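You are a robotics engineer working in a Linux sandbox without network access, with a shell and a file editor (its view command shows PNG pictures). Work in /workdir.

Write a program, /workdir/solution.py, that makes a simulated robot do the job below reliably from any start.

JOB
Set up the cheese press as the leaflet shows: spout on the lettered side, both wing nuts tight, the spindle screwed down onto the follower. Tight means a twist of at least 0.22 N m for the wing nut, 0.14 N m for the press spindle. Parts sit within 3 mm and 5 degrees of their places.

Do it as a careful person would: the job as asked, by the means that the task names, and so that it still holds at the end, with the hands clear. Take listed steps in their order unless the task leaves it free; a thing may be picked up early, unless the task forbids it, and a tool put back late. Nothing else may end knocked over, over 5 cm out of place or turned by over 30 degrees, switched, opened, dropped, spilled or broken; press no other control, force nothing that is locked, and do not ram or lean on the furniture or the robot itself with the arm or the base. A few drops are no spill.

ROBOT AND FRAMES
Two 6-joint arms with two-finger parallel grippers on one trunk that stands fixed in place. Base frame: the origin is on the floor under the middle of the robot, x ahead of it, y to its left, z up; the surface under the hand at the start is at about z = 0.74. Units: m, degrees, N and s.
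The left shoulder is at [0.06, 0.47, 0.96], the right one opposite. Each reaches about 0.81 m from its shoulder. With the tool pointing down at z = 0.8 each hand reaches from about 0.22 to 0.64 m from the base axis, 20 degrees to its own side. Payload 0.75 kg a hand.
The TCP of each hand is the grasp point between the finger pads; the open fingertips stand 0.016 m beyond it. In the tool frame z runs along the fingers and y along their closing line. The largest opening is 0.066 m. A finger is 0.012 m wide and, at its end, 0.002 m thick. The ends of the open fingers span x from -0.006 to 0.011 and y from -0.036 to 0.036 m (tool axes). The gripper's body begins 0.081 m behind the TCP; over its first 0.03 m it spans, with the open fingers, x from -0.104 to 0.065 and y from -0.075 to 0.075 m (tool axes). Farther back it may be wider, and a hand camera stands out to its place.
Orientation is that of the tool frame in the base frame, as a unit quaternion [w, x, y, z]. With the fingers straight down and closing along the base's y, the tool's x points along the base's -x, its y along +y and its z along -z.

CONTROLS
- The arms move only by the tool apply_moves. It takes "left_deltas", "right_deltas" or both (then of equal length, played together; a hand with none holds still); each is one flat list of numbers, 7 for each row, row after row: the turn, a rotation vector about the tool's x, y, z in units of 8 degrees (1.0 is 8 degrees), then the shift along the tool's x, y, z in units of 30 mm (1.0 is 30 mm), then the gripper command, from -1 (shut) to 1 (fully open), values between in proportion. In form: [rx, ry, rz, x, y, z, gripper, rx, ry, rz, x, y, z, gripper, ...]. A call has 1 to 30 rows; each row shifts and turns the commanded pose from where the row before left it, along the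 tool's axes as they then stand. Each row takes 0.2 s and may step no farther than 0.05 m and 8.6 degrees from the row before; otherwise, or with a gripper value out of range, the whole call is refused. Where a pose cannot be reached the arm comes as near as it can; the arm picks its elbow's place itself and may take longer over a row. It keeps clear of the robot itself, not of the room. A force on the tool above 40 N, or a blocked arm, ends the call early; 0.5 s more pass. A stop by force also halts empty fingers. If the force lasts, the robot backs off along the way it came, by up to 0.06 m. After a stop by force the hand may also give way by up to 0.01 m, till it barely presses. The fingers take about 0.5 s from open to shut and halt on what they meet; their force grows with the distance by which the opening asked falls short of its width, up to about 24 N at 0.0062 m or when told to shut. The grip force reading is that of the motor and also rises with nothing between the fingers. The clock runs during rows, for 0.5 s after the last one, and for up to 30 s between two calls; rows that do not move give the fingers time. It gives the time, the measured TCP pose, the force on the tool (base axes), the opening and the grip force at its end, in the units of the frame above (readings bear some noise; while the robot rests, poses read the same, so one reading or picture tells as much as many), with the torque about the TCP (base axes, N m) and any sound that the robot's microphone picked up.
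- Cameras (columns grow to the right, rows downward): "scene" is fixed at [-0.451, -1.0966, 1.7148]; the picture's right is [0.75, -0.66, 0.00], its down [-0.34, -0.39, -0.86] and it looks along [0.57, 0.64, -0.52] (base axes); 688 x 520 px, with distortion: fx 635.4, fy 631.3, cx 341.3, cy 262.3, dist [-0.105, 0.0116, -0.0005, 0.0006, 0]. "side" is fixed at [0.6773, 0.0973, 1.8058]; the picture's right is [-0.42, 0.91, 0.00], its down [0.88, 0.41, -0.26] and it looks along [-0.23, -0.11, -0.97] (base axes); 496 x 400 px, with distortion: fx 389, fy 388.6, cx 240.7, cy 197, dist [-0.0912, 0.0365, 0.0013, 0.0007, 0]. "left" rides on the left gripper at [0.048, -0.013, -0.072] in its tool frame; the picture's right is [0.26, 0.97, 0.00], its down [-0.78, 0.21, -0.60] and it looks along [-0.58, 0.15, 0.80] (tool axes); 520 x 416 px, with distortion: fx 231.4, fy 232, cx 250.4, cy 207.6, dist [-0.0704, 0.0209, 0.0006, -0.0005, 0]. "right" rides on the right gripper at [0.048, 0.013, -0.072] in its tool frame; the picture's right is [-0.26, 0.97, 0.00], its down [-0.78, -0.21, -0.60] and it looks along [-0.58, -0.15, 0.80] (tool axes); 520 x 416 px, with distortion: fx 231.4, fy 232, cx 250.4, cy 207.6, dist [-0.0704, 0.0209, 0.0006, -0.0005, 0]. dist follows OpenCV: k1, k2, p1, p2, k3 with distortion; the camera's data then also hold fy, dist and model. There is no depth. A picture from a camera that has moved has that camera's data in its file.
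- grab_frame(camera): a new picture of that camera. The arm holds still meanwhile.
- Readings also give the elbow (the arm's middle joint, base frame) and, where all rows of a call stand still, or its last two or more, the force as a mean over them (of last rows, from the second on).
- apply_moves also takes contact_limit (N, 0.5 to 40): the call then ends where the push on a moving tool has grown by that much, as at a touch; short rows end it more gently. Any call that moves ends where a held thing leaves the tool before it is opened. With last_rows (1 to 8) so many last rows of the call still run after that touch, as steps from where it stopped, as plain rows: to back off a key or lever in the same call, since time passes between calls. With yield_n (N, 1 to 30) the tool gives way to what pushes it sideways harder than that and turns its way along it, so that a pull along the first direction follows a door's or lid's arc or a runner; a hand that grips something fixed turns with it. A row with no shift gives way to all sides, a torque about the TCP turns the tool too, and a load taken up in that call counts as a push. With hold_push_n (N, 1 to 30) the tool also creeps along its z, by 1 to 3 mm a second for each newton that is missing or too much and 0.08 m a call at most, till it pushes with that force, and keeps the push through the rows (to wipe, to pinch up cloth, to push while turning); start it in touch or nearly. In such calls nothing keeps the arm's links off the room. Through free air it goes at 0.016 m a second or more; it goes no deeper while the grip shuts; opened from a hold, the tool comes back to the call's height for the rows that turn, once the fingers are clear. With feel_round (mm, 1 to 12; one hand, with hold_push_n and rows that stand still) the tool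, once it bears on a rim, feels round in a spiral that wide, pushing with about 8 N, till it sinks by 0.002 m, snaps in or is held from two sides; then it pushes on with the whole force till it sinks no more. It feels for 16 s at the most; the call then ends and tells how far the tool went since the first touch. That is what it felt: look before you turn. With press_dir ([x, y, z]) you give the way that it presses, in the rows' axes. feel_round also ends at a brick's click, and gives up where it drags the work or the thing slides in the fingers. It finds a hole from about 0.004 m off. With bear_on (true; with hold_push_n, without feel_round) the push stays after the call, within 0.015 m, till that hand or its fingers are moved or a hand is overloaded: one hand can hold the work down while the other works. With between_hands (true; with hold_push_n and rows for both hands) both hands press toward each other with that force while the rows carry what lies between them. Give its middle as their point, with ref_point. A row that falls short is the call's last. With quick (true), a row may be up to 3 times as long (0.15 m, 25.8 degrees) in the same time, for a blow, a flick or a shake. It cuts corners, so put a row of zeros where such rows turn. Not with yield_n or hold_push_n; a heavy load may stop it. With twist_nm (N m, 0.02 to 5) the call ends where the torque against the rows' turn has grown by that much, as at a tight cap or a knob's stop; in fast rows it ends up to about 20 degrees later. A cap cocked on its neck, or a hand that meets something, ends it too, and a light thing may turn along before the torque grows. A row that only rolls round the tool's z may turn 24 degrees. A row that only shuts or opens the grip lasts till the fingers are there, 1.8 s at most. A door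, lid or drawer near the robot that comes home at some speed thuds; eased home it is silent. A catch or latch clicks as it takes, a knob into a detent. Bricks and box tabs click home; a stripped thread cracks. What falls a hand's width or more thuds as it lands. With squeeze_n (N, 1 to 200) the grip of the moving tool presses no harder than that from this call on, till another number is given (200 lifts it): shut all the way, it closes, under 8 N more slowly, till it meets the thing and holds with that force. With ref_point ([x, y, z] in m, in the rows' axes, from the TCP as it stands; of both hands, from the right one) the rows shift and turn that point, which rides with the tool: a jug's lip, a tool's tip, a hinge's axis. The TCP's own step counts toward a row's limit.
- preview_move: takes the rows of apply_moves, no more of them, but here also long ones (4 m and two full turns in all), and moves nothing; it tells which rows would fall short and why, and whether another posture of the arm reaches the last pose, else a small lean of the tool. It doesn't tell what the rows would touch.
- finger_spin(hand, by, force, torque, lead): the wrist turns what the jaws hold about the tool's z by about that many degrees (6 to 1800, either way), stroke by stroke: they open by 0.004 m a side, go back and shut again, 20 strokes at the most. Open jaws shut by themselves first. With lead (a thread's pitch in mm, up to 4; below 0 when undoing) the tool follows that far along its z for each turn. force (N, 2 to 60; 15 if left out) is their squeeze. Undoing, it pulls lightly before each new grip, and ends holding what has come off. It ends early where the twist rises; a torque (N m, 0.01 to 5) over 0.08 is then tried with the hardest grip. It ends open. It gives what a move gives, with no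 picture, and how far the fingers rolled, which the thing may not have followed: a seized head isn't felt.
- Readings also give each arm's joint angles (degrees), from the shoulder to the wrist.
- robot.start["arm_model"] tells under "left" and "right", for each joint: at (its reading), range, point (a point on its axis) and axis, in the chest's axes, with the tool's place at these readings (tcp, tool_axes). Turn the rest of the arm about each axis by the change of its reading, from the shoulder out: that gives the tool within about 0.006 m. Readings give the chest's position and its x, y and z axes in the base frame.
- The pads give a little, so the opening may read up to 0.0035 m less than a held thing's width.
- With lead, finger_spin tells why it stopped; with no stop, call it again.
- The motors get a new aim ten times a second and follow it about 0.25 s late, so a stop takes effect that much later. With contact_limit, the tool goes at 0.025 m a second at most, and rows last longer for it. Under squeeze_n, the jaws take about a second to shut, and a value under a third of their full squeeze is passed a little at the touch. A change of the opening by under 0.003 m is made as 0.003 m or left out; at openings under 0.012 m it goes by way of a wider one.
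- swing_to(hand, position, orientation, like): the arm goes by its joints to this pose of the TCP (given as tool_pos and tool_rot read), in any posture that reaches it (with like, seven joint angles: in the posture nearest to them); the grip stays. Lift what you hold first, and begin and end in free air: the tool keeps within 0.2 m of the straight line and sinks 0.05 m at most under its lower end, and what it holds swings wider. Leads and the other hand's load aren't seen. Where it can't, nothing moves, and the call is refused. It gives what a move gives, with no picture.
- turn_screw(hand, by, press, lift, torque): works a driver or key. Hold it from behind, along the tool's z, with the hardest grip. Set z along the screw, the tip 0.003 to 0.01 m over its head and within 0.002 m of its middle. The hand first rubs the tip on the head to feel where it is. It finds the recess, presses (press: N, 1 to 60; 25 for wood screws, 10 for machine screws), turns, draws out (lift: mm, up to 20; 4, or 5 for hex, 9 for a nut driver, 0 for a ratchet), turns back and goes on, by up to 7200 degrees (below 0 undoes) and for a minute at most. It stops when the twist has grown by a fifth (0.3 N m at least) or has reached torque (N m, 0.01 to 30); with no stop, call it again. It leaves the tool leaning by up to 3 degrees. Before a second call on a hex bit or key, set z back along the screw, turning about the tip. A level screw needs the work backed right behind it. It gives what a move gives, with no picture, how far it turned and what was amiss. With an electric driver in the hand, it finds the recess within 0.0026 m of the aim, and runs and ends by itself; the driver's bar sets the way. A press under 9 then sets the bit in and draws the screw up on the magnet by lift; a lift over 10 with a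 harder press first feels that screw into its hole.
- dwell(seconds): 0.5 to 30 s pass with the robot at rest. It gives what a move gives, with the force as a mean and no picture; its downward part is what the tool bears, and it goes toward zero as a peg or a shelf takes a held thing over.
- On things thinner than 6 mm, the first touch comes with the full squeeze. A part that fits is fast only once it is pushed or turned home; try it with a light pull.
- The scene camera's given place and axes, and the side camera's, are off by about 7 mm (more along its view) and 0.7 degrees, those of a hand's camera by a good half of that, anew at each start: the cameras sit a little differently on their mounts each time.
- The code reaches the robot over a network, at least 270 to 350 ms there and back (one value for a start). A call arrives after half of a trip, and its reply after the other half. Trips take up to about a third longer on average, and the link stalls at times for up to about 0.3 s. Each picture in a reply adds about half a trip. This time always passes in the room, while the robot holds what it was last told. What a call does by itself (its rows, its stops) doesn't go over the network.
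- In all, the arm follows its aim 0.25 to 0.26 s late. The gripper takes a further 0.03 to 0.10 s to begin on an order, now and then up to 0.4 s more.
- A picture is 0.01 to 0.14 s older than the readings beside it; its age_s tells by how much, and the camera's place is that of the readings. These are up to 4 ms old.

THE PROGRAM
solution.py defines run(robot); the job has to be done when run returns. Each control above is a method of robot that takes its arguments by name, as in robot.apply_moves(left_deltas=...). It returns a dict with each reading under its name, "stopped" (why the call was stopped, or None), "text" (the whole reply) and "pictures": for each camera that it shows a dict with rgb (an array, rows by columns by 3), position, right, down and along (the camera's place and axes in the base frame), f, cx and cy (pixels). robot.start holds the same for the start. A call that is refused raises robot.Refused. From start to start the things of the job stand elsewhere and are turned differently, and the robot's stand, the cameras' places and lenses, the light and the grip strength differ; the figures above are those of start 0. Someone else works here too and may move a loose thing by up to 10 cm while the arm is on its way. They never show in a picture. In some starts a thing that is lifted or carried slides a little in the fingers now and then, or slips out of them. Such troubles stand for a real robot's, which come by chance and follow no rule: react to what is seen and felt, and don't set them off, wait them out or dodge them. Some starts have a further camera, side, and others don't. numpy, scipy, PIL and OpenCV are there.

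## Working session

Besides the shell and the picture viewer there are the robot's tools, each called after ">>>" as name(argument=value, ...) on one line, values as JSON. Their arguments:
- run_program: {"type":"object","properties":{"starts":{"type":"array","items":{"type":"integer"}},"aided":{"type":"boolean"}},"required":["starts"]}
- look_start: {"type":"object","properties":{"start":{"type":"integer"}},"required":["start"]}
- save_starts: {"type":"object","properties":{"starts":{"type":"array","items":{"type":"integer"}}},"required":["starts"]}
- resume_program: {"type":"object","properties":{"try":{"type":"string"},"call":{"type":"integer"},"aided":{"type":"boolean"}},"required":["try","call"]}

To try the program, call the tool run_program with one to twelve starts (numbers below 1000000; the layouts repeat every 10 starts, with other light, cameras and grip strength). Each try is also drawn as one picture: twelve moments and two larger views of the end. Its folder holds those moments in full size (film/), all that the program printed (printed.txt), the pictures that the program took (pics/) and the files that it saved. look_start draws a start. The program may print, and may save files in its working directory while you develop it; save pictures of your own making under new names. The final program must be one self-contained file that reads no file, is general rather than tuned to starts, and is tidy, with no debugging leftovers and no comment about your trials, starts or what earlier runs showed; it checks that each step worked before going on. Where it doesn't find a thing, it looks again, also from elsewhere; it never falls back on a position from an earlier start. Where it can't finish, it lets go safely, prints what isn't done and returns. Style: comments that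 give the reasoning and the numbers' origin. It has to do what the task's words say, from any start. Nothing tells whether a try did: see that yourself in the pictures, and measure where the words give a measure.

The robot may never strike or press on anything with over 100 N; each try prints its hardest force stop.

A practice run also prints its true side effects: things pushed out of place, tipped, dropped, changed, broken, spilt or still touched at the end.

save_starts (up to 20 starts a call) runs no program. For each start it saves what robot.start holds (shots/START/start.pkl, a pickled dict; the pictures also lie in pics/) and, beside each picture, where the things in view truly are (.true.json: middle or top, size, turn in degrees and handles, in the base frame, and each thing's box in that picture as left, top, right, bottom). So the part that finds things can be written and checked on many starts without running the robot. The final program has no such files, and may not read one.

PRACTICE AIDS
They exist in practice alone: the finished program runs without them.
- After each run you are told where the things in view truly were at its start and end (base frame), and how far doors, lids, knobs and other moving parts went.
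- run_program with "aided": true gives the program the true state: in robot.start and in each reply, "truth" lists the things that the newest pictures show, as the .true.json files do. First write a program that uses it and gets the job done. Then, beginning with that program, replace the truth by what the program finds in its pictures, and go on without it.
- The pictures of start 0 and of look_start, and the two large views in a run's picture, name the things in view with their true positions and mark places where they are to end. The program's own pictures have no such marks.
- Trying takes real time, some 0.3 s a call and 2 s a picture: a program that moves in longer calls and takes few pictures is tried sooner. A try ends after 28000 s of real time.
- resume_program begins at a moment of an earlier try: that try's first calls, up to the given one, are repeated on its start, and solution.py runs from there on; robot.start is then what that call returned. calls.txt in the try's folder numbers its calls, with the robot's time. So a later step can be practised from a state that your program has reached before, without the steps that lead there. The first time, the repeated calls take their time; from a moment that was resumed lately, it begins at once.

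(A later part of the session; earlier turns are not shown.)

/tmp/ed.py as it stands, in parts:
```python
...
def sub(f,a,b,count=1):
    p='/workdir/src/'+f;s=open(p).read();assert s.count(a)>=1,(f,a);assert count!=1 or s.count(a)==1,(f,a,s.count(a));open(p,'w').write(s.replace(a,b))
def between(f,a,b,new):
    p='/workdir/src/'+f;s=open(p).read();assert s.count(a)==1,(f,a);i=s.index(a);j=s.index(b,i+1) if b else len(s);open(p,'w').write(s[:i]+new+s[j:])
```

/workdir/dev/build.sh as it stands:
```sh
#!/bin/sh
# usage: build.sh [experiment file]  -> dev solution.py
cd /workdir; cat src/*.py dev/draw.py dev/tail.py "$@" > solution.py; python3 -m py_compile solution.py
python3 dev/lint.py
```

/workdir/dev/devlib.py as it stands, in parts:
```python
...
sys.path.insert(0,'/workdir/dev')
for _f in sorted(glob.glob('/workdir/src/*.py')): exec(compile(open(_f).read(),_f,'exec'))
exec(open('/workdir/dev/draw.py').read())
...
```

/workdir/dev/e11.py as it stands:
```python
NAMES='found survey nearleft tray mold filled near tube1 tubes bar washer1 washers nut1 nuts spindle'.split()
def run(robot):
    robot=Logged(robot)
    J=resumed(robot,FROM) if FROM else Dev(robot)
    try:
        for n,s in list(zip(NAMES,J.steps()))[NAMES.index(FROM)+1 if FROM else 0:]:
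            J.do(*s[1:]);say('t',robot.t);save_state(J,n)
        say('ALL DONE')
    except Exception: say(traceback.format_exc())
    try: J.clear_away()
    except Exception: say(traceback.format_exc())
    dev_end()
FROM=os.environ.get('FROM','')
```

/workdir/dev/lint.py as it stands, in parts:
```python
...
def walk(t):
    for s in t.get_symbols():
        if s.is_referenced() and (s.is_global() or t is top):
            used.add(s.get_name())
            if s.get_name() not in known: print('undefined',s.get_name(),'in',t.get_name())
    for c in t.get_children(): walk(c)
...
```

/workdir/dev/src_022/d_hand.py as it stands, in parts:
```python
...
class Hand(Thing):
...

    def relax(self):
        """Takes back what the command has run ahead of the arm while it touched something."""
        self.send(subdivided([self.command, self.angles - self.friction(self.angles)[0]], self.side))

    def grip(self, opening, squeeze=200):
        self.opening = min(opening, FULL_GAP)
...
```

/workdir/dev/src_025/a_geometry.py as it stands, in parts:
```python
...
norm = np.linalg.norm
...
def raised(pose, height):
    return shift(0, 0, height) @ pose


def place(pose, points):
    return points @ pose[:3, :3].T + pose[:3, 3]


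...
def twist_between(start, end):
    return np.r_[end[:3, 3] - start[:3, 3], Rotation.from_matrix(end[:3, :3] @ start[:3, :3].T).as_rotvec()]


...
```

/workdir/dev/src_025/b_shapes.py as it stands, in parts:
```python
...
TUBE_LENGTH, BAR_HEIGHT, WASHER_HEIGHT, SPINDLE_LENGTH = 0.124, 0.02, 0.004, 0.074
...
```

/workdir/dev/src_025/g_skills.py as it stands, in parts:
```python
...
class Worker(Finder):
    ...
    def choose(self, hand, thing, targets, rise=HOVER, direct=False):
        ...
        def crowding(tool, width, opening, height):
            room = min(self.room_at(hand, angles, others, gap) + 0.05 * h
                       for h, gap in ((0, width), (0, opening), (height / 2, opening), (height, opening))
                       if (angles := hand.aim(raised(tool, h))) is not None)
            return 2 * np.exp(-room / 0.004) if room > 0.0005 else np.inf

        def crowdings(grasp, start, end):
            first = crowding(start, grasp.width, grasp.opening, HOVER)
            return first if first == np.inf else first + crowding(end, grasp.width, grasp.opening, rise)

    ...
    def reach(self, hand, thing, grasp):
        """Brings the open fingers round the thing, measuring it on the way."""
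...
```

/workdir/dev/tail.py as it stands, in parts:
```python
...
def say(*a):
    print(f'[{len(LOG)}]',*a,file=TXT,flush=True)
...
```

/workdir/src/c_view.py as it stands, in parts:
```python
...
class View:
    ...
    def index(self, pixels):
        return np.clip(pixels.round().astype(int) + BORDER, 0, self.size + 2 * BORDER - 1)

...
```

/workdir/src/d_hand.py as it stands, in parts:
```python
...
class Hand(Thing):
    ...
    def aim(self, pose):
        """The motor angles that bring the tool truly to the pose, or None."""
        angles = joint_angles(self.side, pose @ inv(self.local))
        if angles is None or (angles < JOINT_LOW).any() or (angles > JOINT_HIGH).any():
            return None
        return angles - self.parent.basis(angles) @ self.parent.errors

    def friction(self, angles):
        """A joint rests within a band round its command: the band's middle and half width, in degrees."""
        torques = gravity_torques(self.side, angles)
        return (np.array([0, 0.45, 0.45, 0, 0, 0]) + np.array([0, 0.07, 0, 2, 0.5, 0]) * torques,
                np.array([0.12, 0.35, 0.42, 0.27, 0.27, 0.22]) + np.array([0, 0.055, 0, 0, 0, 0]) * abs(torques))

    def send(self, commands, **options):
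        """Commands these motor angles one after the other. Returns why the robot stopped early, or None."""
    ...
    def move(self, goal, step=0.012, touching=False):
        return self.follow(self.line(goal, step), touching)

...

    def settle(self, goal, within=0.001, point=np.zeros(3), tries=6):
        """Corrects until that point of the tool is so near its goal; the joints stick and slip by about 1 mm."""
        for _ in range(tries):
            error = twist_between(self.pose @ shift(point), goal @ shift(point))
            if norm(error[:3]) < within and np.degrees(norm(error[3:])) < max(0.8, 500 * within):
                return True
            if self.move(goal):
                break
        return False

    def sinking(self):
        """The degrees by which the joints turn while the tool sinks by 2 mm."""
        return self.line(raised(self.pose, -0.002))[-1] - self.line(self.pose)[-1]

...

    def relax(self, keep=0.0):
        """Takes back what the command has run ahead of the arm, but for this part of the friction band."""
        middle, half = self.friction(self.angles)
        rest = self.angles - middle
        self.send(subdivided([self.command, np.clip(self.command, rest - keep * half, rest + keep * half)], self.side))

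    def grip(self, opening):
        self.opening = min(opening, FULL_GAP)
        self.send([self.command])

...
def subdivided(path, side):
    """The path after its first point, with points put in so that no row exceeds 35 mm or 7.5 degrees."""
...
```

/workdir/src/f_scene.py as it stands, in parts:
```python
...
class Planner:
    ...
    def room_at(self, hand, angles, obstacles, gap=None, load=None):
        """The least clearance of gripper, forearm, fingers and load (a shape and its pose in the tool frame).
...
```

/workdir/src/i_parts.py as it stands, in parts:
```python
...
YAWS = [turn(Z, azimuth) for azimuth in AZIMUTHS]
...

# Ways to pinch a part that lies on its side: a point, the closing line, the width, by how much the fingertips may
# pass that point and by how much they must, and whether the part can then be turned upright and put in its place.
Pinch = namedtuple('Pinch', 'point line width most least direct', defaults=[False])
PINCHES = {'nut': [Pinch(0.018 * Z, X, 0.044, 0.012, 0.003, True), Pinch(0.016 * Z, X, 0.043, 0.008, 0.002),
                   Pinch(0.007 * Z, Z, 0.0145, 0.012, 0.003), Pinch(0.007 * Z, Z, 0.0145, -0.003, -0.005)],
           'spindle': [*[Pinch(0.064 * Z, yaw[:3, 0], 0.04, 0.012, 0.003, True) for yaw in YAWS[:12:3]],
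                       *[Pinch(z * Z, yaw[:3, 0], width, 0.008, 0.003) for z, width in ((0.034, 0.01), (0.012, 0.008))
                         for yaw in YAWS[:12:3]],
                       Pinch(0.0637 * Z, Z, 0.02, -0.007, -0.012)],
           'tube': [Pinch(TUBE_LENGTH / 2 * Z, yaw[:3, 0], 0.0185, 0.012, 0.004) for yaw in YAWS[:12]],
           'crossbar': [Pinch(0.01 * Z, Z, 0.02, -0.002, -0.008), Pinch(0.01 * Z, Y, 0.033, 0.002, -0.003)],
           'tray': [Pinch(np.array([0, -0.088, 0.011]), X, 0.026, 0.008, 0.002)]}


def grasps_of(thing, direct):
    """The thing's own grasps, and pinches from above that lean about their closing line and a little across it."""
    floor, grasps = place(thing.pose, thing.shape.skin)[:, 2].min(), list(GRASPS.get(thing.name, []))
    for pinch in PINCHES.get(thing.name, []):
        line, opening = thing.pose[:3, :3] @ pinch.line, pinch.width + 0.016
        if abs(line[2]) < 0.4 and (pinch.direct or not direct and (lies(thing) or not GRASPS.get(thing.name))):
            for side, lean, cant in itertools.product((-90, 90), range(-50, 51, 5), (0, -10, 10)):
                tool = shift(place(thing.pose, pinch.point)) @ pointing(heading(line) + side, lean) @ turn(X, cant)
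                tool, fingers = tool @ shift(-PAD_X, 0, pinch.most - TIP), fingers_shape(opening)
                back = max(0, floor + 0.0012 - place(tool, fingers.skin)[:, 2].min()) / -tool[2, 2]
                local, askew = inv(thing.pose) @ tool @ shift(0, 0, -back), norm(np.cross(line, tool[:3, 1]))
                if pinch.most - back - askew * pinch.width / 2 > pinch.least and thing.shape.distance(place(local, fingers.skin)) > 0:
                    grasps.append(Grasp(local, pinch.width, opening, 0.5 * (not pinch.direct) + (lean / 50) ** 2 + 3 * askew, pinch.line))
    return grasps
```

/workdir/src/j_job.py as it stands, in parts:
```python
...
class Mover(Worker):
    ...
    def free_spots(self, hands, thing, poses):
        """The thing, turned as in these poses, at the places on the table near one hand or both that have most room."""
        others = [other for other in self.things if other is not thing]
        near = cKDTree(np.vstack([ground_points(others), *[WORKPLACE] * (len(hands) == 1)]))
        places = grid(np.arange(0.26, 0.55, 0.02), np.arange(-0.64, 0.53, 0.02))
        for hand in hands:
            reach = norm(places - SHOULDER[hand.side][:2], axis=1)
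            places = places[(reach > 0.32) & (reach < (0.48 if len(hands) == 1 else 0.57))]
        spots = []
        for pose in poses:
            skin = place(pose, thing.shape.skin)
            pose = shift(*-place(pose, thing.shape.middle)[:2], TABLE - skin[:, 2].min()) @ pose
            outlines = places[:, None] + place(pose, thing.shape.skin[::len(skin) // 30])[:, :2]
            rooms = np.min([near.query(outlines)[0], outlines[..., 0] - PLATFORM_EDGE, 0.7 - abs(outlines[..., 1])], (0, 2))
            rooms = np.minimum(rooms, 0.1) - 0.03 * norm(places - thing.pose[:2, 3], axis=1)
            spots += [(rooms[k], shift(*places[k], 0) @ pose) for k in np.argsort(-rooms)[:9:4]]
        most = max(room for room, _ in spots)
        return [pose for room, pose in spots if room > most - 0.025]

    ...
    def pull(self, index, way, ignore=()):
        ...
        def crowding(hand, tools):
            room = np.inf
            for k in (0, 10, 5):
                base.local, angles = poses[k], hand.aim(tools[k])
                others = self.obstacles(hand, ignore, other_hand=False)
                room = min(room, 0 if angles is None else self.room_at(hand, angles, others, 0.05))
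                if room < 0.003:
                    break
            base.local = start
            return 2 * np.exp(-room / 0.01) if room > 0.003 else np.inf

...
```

```bash
cd /workdir/dev; python3 - <<'EOF'
from ed import *
between('i_parts.py',"# Ways to pinch","\n\ndef grasps_of","""# Ways to pinch a part that lies on its side: a point, the closing line, the width, by how much the fingertips may
# pass that point and by how much they must, and a price. At no price, the part can be turned upright and put in its
# place. The dear ones are for a nut that lies against an edge, and for a spindle whose knob is out of reach.
Pinch = namedtuple('Pinch', 'point line width most least price', defaults=[0.5])
PINCHES = {'nut': [Pinch(0.018 * Z, X, 0.044, 0.012, 0.003, 0), Pinch(0.016 * Z, X, 0.043, 0.008, 0.002),
                   Pinch(0.007 * Z, Z, 0.0145, 0.012, 0.003), Pinch(0.007 * Z, Z, 0.0145, -0.003, -0.005, 5)],
           'spindle': [Pinch(0.0637 * Z, Z, 0.02, -0.007, -0.012),
                       *[Pinch(z * Z, yaw[:3, 0], width, 0.012, 0.003, price) for yaw in YAWS[:12:3]
                         for z, width, price in ((0.064, 0.04, 0), (0.034, 0.01, 3), (0.012, 0.008, 4))]],
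           'tube': [Pinch(TUBE_LENGTH / 2 * Z, yaw[:3, 0], 0.0185, 0.012, 0.004) for yaw in YAWS[:12]],
           'crossbar': [Pinch(0.01 * Z, Z, 0.02, -0.002, -0.008), Pinch(0.01 * Z, Y, 0.033, 0.002, -0.003)],
           'tray': [Pinch(np.array([0, -0.088, 0.011]), X, 0.026, 0.008, 0.002)]}
""")
sub('i_parts.py',"(pinch.direct or not direct","(not pinch.price or not direct")
sub('i_parts.py',"0.5 * (not pinch.direct) + (lean","pinch.price + (lean")
between('d_hand.py','    def settle(self','    def sinking','''    def settle(self, goal, within, tries=6):
        """Corrects until the tool is so near its goal; the joints stick and slip by about 1 mm."""
        for _ in range(tries):
            error = twist_between(self.pose, goal)
            if norm(error[:3]) < within and np.degrees(norm(error[3:])) < max(0.8, 500 * within) or self.move(goal):
                return

''')
between('d_hand.py','    def relax(self','    def grip','''    def relax(self):
        """Takes back what the command has run ahead of the arm."""
        self.send(subdivided([self.command, self.angles - self.friction(self.angles)[0]], self.side))

''')
EOF
grep -n "settle(" ../src/*.py | cut -c1-150; python3 u6.py | cut -c1-150; python3 - <<'EOF'
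import re,glob
for f in sorted(glob.glob('/workdir/runs/025*/dev.txt')):
    L=open(f).read().split('\n');kind=None;out=[]
    for a,b in zip(L,L[1:]):
        if ' TAKE ' in a: kind=a.split()[2]
        if '  press [' in a and '  press [' not in b and kind in ('tube','crossbar','washer','nut','spindle'):
            nxt=[x for x in L[L.index(b):L.index(b)+6] if 'pressed' in x]
            if not nxt: out.append(kind[:2]+re.findall(r'-?\d+\.?\d*',a.split('press')[1])[2])
    print(' '.join(out))
EOF
```

```text
../src/d_hand.py:157:    def settle(self, goal, within, tries=6):
../src/g_skills.py:69:        hand.settle(raised(thing.pose @ grasp.local, HOVER / 2), 0.002)
../src/g_skills.py:71:        hand.settle(thing.pose @ grasp.local, 0.0015, tries=3)
../src/k_press.py:180:        hand.settle(tool(way, start + 0.006), 0.0015)
../src/k_press.py:235:                hand.settle(tool(0), 0.001)
../src/k_press.py:249:        hand.settle(self.seat(rod, screw.seat) @ yaw @ grip, 0.0013, tries=3)
nut [0.381 0.173 0.75 ] tilt 91 foot heading 87 x.z 0.16
  of 208 Counter({0.0145: 172, 0.043: 30, 0.044: 6})
   left 184 [(12.7, 0.0145, 0.0, 177.0, 0.35), (12.7, 0.0145, 0.0, -3.0, 0.21), (12.4, 0.0145, 5.0, -3.0, 0.34), (12.3, 0.0145, 5.0, 177.0, 0.2), (12.
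   right 0 []
nut [ 0.429 -0.329  0.749] tilt 89 foot heading 135 x.z 0.33
  of 169 Counter({0.0145: 169})
   left 0 []
   right 135 [(5.2, 0.0145, 18.0, 11.0, 0.78), (5.2, 0.0145, 14.0, -1.0, 0.51), (5.0, 0.0145, 11.0, -19.0, 0.35), (4.6, 0.0145, 10.0, -45.0, 0.25), (4
spindle [ 0.649 -0.17   0.761] tilt 90 foot heading -163 x.z -0.01
  of 413 Counter({0.04: 126, 0.008: 115, 0.01: 88, 0.02: 84})
   left 0 []
   right 24 [(8.7, 0.008, 35.0, 17.0, 1.52), (8.5, 0.008, 30.0, 17.0, 1.77), (6.8, 0.008, 36.0, 0.0, 1.23), (6.6, 0.008, 40.0, 17.0, 1.41), (4.4, 0.00
tu-7.2 tu1.2 tu-2.8 tu0.8 cr14.3 cr0.8 wa-1. wa1.8
tu-0.8 tu1.1 tu-5.3 tu1.2 cr-1.7 wa-0.7 wa0.8 nu-2.7 nu-2.6 sp-0.7
tu-0.6 tu0.5 tu-4.2 tu0.8 cr-1.7 wa-0.5 wa0. nu-1.4 nu-2.9
tu-0.8 tu0.7 tu-5.7 tu1.4 cr15.1 cr20.7 cr21.9 cr20.5 cr21.1 cr20.6 cr21.6 cr20.7 cr21.9 cr20.7 cr21.2
tu-3.9 tu2.2 tu-3.8 tu1.9 cr-0.9 wa-0.9 wa-0.7 wa1.9
tu-0.4 tu0. tu-6.5 tu-0.2 cr15.6 cr20.1 cr19.7 cr20.3 cr20.2 cr20.1 cr21.5 cr19.9 cr19.8 cr20. cr20.
tu-0.6 tu1.6 tu-0.1 tu2. cr-1.5 wa-1.1 wa-0. nu-1. nu-3.9 sp-0.5
tu-0.5 tu0.6 tu-4.7 tu2. cr-0.2 wa-0.1 wa0.2 nu-0.9 nu-3.2 sp-0.1
tu-8.6 tu1.7 tu-2.6 tu1. cr0.2 wa-1.2 wa-1.5 nu-0.5 nu-1.3 sp0.5
tu81.5 tu81.8 tu145. tu145.4 tu144.7 tu145.6 tu144.2 tu145.3 tu144.4 tu144.7 tu146.4
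```

```bash
cd /workdir; sh dev/build.sh dev/e11.py; cat dev/off.py | head -60; (FROM=tubes STATE=/workdir/runs/025_start64/tubes.state timeout 400 python3 dev/off.py 100000 2>&1 | grep "TROUBLE\|CHECK\|Error\|DONE\|TAKE" | cut -c1-140 | head -30)
```

```text
# loads the dev build offline with a kinematic stand-in robot; pictures are blank, so only logic is tested
import sys,os,numpy as np
import tempfile;os.chdir(tempfile.mkdtemp(prefix='off'))
exec(compile(open('/workdir/solution.py').read(),'solution.py','exec'))
class Fake:
    Refused=KeyError
    def __init__(s): s.start={};s.J=None
    def reply(s):
        r=dict(stopped=None,text='',t=0)
        for h,M in s.pose.items():
            r[h+'_tool_pos']=M[:3,3].tolist();r[h+'_tool_rot']=np.roll(Rotation.from_matrix(M[:3,:3]).as_quat(),1).tolist();q=joint_angles(h,M)
            r[h+'_joint angles']=np.insert(q*JOINT_SIGN[h],2,0).tolist();r[h+'_finger_gap']=s.gap[h];r[h+'_wrist_force']=[0,0,0];r[h+'_ft_torque']=[0,0,.5*(getattr(s,'n',0)>2)]
        return r
    def apply_moves(s,**k):
        for hand in s.J.hands:
            h=hand.side
            if h+'_deltas' in k:
                for row in np.reshape(k[h+'_deltas'],(-1,7)):
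                    assert norm(row[3:6])*.03<.05 and (norm(row[:3])*8<8.6 or norm(row[:2])<1e-6 and abs(row[2])<=3.0001),row
                    s.cmd[h]=s.cmd[h]@nudged(np.eye(4),np.r_[row[3:6]*.03,np.radians(row[:3]*8)]);s.gap[h]=max(.033*(row[6]+1),s.width)
                if 'feel_round' in k: s.cmd[h]=raised(s.cmd[h],-.008)
                q=joint_angles(h,s.cmd[h]);s.pose[h]=chain(h,q+hand.friction(q)[0])[2]
        return s.reply()
_fr=Hand.friction
Hand.friction=lambda s,a:(_fr(s,a)[0],np.zeros(6)+1e-4)
F=Fake();F.width=0;_load=load_state
def load_state(robot,path):
    J=F.J=_load(robot,path);F.pose={h.side:chain(h.side,h.angles)[2] for h in J.hands};F.cmd={h.side:chain(h.side,h.command)[2] for h in J.hands};F.gap={h.side:h.gap for h in J.hands};exec(os.environ.get('PRE',''),globals(),dict(J=J));return J
class V: pass
def look(s,hand,*a,view=None):
    v=V();v.fits={t:1 for t in s.things};v.hand=hand;v.eye=hand.camera.pose[:3,3];return v
Dev.look=look;_take=Dev.take
def take(s,hand,thing,grasp,*a,**k): F.width=grasp.width;_take(s,hand,thing,grasp,*a,**k)
Dev.take=take
_drag=Dev.drag
def drag(s,*a): F.width=.006;_drag(s,*a)
Dev.drag=drag
def find(s,hand,thing):
    thing.lost=False
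    if not thing.parent: thing.local=raised(thing.local,-.001)
    if thing.name in RIGHTING and angle_between(thing.pose[:3,2],Z)<62: thing.local=shift(*thing.pose[:2,3],TABLE)@turn(Z,heading(thing.pose[:3,0]))
    if thing.name=='nut' and angle_between(thing.pose[:3,2],Z)<40: thing.local=shift(*thing.pose[:2,3],TABLE)@turn(Z,heading(thing.pose[:3,0]))
Dev.find=find
def locate(s,thing,rod,screw):
    F.width=0;F.n=0;s.attach(thing,s.base,NUDGED,s.seat(rod,screw.seat)@turn(Z,30));return True
Dev.locate=locate
_roll=Hand.roll
def roll(s,*a,**k):
    F.n+=bool(k);r=_roll(s,*a,**k);return 'twist' if F.n>2 else r
Hand.roll=roll
run(F);print(open('dev.txt').read()[-int(sys.argv[1]) if len(sys.argv)>1 else -2500:])
[1] TAKE crossbar right lean 0 [-16.79    33.6744 102.5421   2.9176  45.9888 -17.4104]
[24] CHECKPOINT bar call 24
[25] TAKE washer right lean 5 [22.8967 34.083  97.4215 -0.3073 46.2268 31.3368]
[44] CHECKPOINT washer1 call 44
[45] TAKE washer right lean 5 [30.775  38.9707 87.7445 -1.1888 51.5443 42.3506]
[66] CHECKPOINT washers call 66
[69] TAKE nut right lean 10 [ 26.4923  35.1424 101.1241  10.7229  54.0327  35.4059]
[112] CHECKPOINT nut1 call 112
[114] TAKE nut right lean 10 [ 0.629  50.6793 68.9022  5.1001 52.7047 -8.4475]
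[155] CHECKPOINT nuts call 155
[156] TAKE spindle right lean 27 [ 17.012   59.7902  53.2307  18.0383  45.1918 130.0185]
[199] CHECKPOINT spindle call 199
[199] ALL DONE
```

```bash
cd /workdir; cp -r src dev/src_028; 
(FROM=washers STATE=/workdir/runs/025_start60/washers.state PRE="n=J.named('nut');n[0].local=shift(.381,.173,.75)@turn(Z,267)@turn(Y,91)@turn(Z,99);n[1].local=shift(.45,.25,.75)@turn(Z,20)@turn(Y,90)@turn(Z,90)" timeout 280 python3 dev/off.py 100000 2>&1 | grep "TROUBLE\|CHECK\|Error\|DONE\|TAKE" | cut -c1-140 | head -30) > v/a.txt &
(FROM=nuts STATE=/workdir/runs/025_start62/nuts.state PRE="J.named('spindle')[0].local=shift(.649,-.17,.761)@turn(Z,17)@turn(Y,90)" timeout 280 python3 dev/off.py 100000 2>&1 | grep "TROUBLE\|CHECK\|Error\|DONE\|TAKE" | cut -c1-140 | head -30) > v/b.txt; wait; cat v/a.txt v/b.txt; cat dev/lint.py; grep -c "say(" src/*.py | tr '\n' ' '; sed -n 1,30p src/a_geometry.py
```

```text
[2] TAKE spindle right lean 35 [  27.0063   59.0754   57.5184   -8.4596   31.0637 -155.7546]
[16] TAKE spindle right lean 0 [ -9.9319  20.5209 127.7125   4.8633  32.7379   7.9671]
[58] CHECKPOINT spindle call 58
[58] ALL DONE
# poor man's pyflakes: undefined global names and unknown attributes
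import ast,builtins,sys,symtable
src=open('/workdir/solution.py').read();tree=ast.parse(src);top=symtable.symtable(src,'s','exec')
known={s.get_name() for s in top.get_symbols() if s.is_assigned() or s.is_imported() or s.is_namespace()}|set(dir(builtins));used=set()
def walk(t):
    for s in t.get_symbols():
        if s.is_referenced() and (s.is_global() or t is top):
            used.add(s.get_name())
            if s.get_name() not in known: print('undefined',s.get_name(),'in',t.get_name())
    for c in t.get_children(): walk(c)
walk(top)
stored={n.attr for n in ast.walk(tree) if isinstance(n,ast.Attribute) and isinstance(n.ctx,ast.Store)}|{n.name for n in ast.walk(tree) if isinstance(n,ast.FunctionDef)}|{t.id for c in ast.walk(tree) if isinstance(c,ast.ClassDef) for n in c.body if isinstance(n,ast.Assign) for t in ast.walk(n) if isinstance(t,ast.Name)}
for n in ast.walk(tree):
    if isinstance(n,ast.Attribute) and isinstance(n.value,ast.Name) and n.value.id in('self','hand','thing','view','J') and n.attr not in stored: print('attr?',n.value.id,n.attr,n.lineno)
if len(sys.argv)>1:
    print('unused',sorted(known-set(dir(builtins))-used))
    loaded={n.attr for n in ast.walk(tree) if isinstance(n,ast.Attribute) and isinstance(n.ctx,ast.Load)}
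    print('unused methods',[n.name for c in ast.walk(tree) if isinstance(c,ast.ClassDef) for n in c.body if isinstance(n,ast.FunctionDef) and n.name not in loaded and n.name[0]!='_'])
src/a_geometry.py:0 src/b_shapes.py:0 src/c_view.py:0 src/d_hand.py:2 src/e_find.py:0 src/f_scene.py:0 src/f_sight.py:3 src/g_skills.py:0 src/h_drag.py:0 src/i_parts.py:0 src/j_job.py:4 src/k_press.py:9 src/l_run.py:1 """Sets up the cheese press with two soft arms and their hand cameras."""
import contextlib
import functools
import itertools
from collections import namedtuple

import cv2
import numpy as np
from scipy.spatial import ConvexHull, cKDTree
from scipy.spatial.transform import Rotation

# ---------------------------------------------------------------- geometry
# Poses are 4x4 matrices. A twist is a small shift (m) and turn (rad) in one 6-vector.

X, Y, Z = np.eye(3)
TABLE = 0.74
inv = np.linalg.inv
norm = np.linalg.norm


class Trouble(Exception):
    """A step did not work; the text says what was seen."""


def shift(*offset):
    pose = np.eye(4)
    pose[:3, 3] = np.ravel(offset)
    return pose
```

```bash
cd /workdir; (FROM=washers STATE=/workdir/runs/025_start60/washers.state PRE="n=J.named('nut');n[0].local=shift(.381,.173,.75)@turn(Z,267)@turn(Y,91)@turn(Z,99);n[1].local=shift(.45,.25,.75)@turn(Z,20)@turn(Y,90)@turn(Z,90)" timeout -s INT 150 python3 dev/off.py 100000 2>&1 | tail -22 | cut -c1-160); f=$(ls -td /tmp/off*/ | head -1); grep "TROUBLE\|CHECK\|Error\|DONE\|TAKE" $f/dev.txt | cut -c1-150
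```

```text
Traceback (most recent call last):
  File "/workdir/dev/off.py", line 51, in <module>
    run(F);print(open('dev.txt').read()[-int(sys.argv[1]) if len(sys.argv)>1 else -2500:])
    ~~~^^^
  File "solution.py", line 2414, in run
  File "solution.py", line 2307, in do
  File "solution.py", line 2275, in insist
  File "solution.py", line 2228, in screw_on
  File "solution.py", line 2097, in insert
  File "solution.py", line 2049, in fetch
  File "solution.py", line 1843, in rearrange
  File "solution.py", line 1832, in carry
  File "solution.py", line 1551, in choose
  File "solution.py", line 1126, in cheapest
  File "solution.py", line 1541, in crowdings
  File "solution.py", line 1511, in remembered
  File "solution.py", line 1534, in crowding
  File "solution.py", line 1534, in <genexpr>
  File "solution.py", line 1164, in room_at
  File "solution.py", line 256, in clearance
  File "solution.py", line 236, in distance
KeyboardInterrupt
```

```bash
cd /workdir/dev; python3 - <<'EOF'
from ed import *
between('g_skills.py',"            room = min(self.room_at(hand, angles, others, gap)","        def crowdings","""            room = np.inf
            for level, gap in ((0, opening), (0, width), (height / 2, opening), (height, opening)):
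                if room > 0.0005 and (angles := hand.aim(raised(tool, level))) is not None:
                    room = min(room, self.room_at(hand, angles, others, gap) + 0.05 * level)
            return 2 * np.exp(-room / 0.004) if 0.0005 < room < np.inf else np.inf

""")
sub('j_job.py',"if room > most - 0.025]","if room > max(most - 0.025, 0.004)]")
EOF
cd ..; sh dev/build.sh dev/e11.py; time (FROM=washers STATE=/workdir/runs/025_start60/washers.state PRE="n=J.named('nut');n[0].local=shift(.381,.173,.75)@turn(Z,267)@turn(Y,91)@turn(Z,99);n[1].local=shift(.45,.25,.75)@turn(Z,20)@turn(Y,90)@turn(Z,90)" timeout -s INT 250 python3 dev/off.py 100000 2>&1 | grep "TROUBLE\|CHECK\|Error\|DONE\|TAKE\|File" | cut -c1-150)
```

```text
[2] TROUBLE no grasp for the nut 
[2] TAKE nut left lean 5 [ -46.5133   38.9579   92.429     5.0683   49.2538 -136.2407]
[42] CHECKPOINT nut1 call 42
[44] TROUBLE no grasp for the nut 
[44] TAKE nut left lean 15 [-23.4119  45.935   79.7804 -10.5253  62.9485 -37.6476]
[83] CHECKPOINT nuts call 83
[85] TAKE spindle right lean 22 [ 29.3863  55.6631  59.5498 -15.3658  46.4538  24.9445]
[129] CHECKPOINT spindle call 129
[129] ALL DONE
real	0m34.391s
user	0m30.498s
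sys	0m0.145s
```

```bash
cd /workdir; rm -rf dev/src_028; cp -r src dev/src_028; cat > dev/final.py <<'EOF'
# builds the final solution.py: the sources without the development log lines
import glob,re,ast,sys
lines=''.join(open(f).read() for f in sorted(glob.glob('/workdir/src/*.py'))).split('\n')
text='\n'.join(l for l in lines if not l.strip().startswith('say(') and not l.endswith('#dev')).rstrip()+'\n'
text=re.sub(r'\n{4,}','\n\n\n',text)
out=sys.argv[1] if len(sys.argv)>1 else '/workdir/solution.py'
open(out,'w').write(text);tree=ast.parse(text)
for f in ast.walk(tree):
    if isinstance(f,ast.FunctionDef):
        names=[n for n in ast.walk(f) if isinstance(n,ast.Name)]
        loaded={n.id for n in names if isinstance(n.ctx,ast.Load)}
        idle=({n.id for n in names if isinstance(n.ctx,ast.Store)}|{a.arg for a in f.args.args})-loaded-{'_','self'}
        if idle: print('unused in',f.name,idle)
print(len(text.split('\n')),'lines; longest',max(map(len,text.split('\n'))))
EOF
python3 dev/final.py /tmp/final.py
```

```text
unused in drag {'guess'}
unused in recentre {'view'}
2309 lines; longest 136
```

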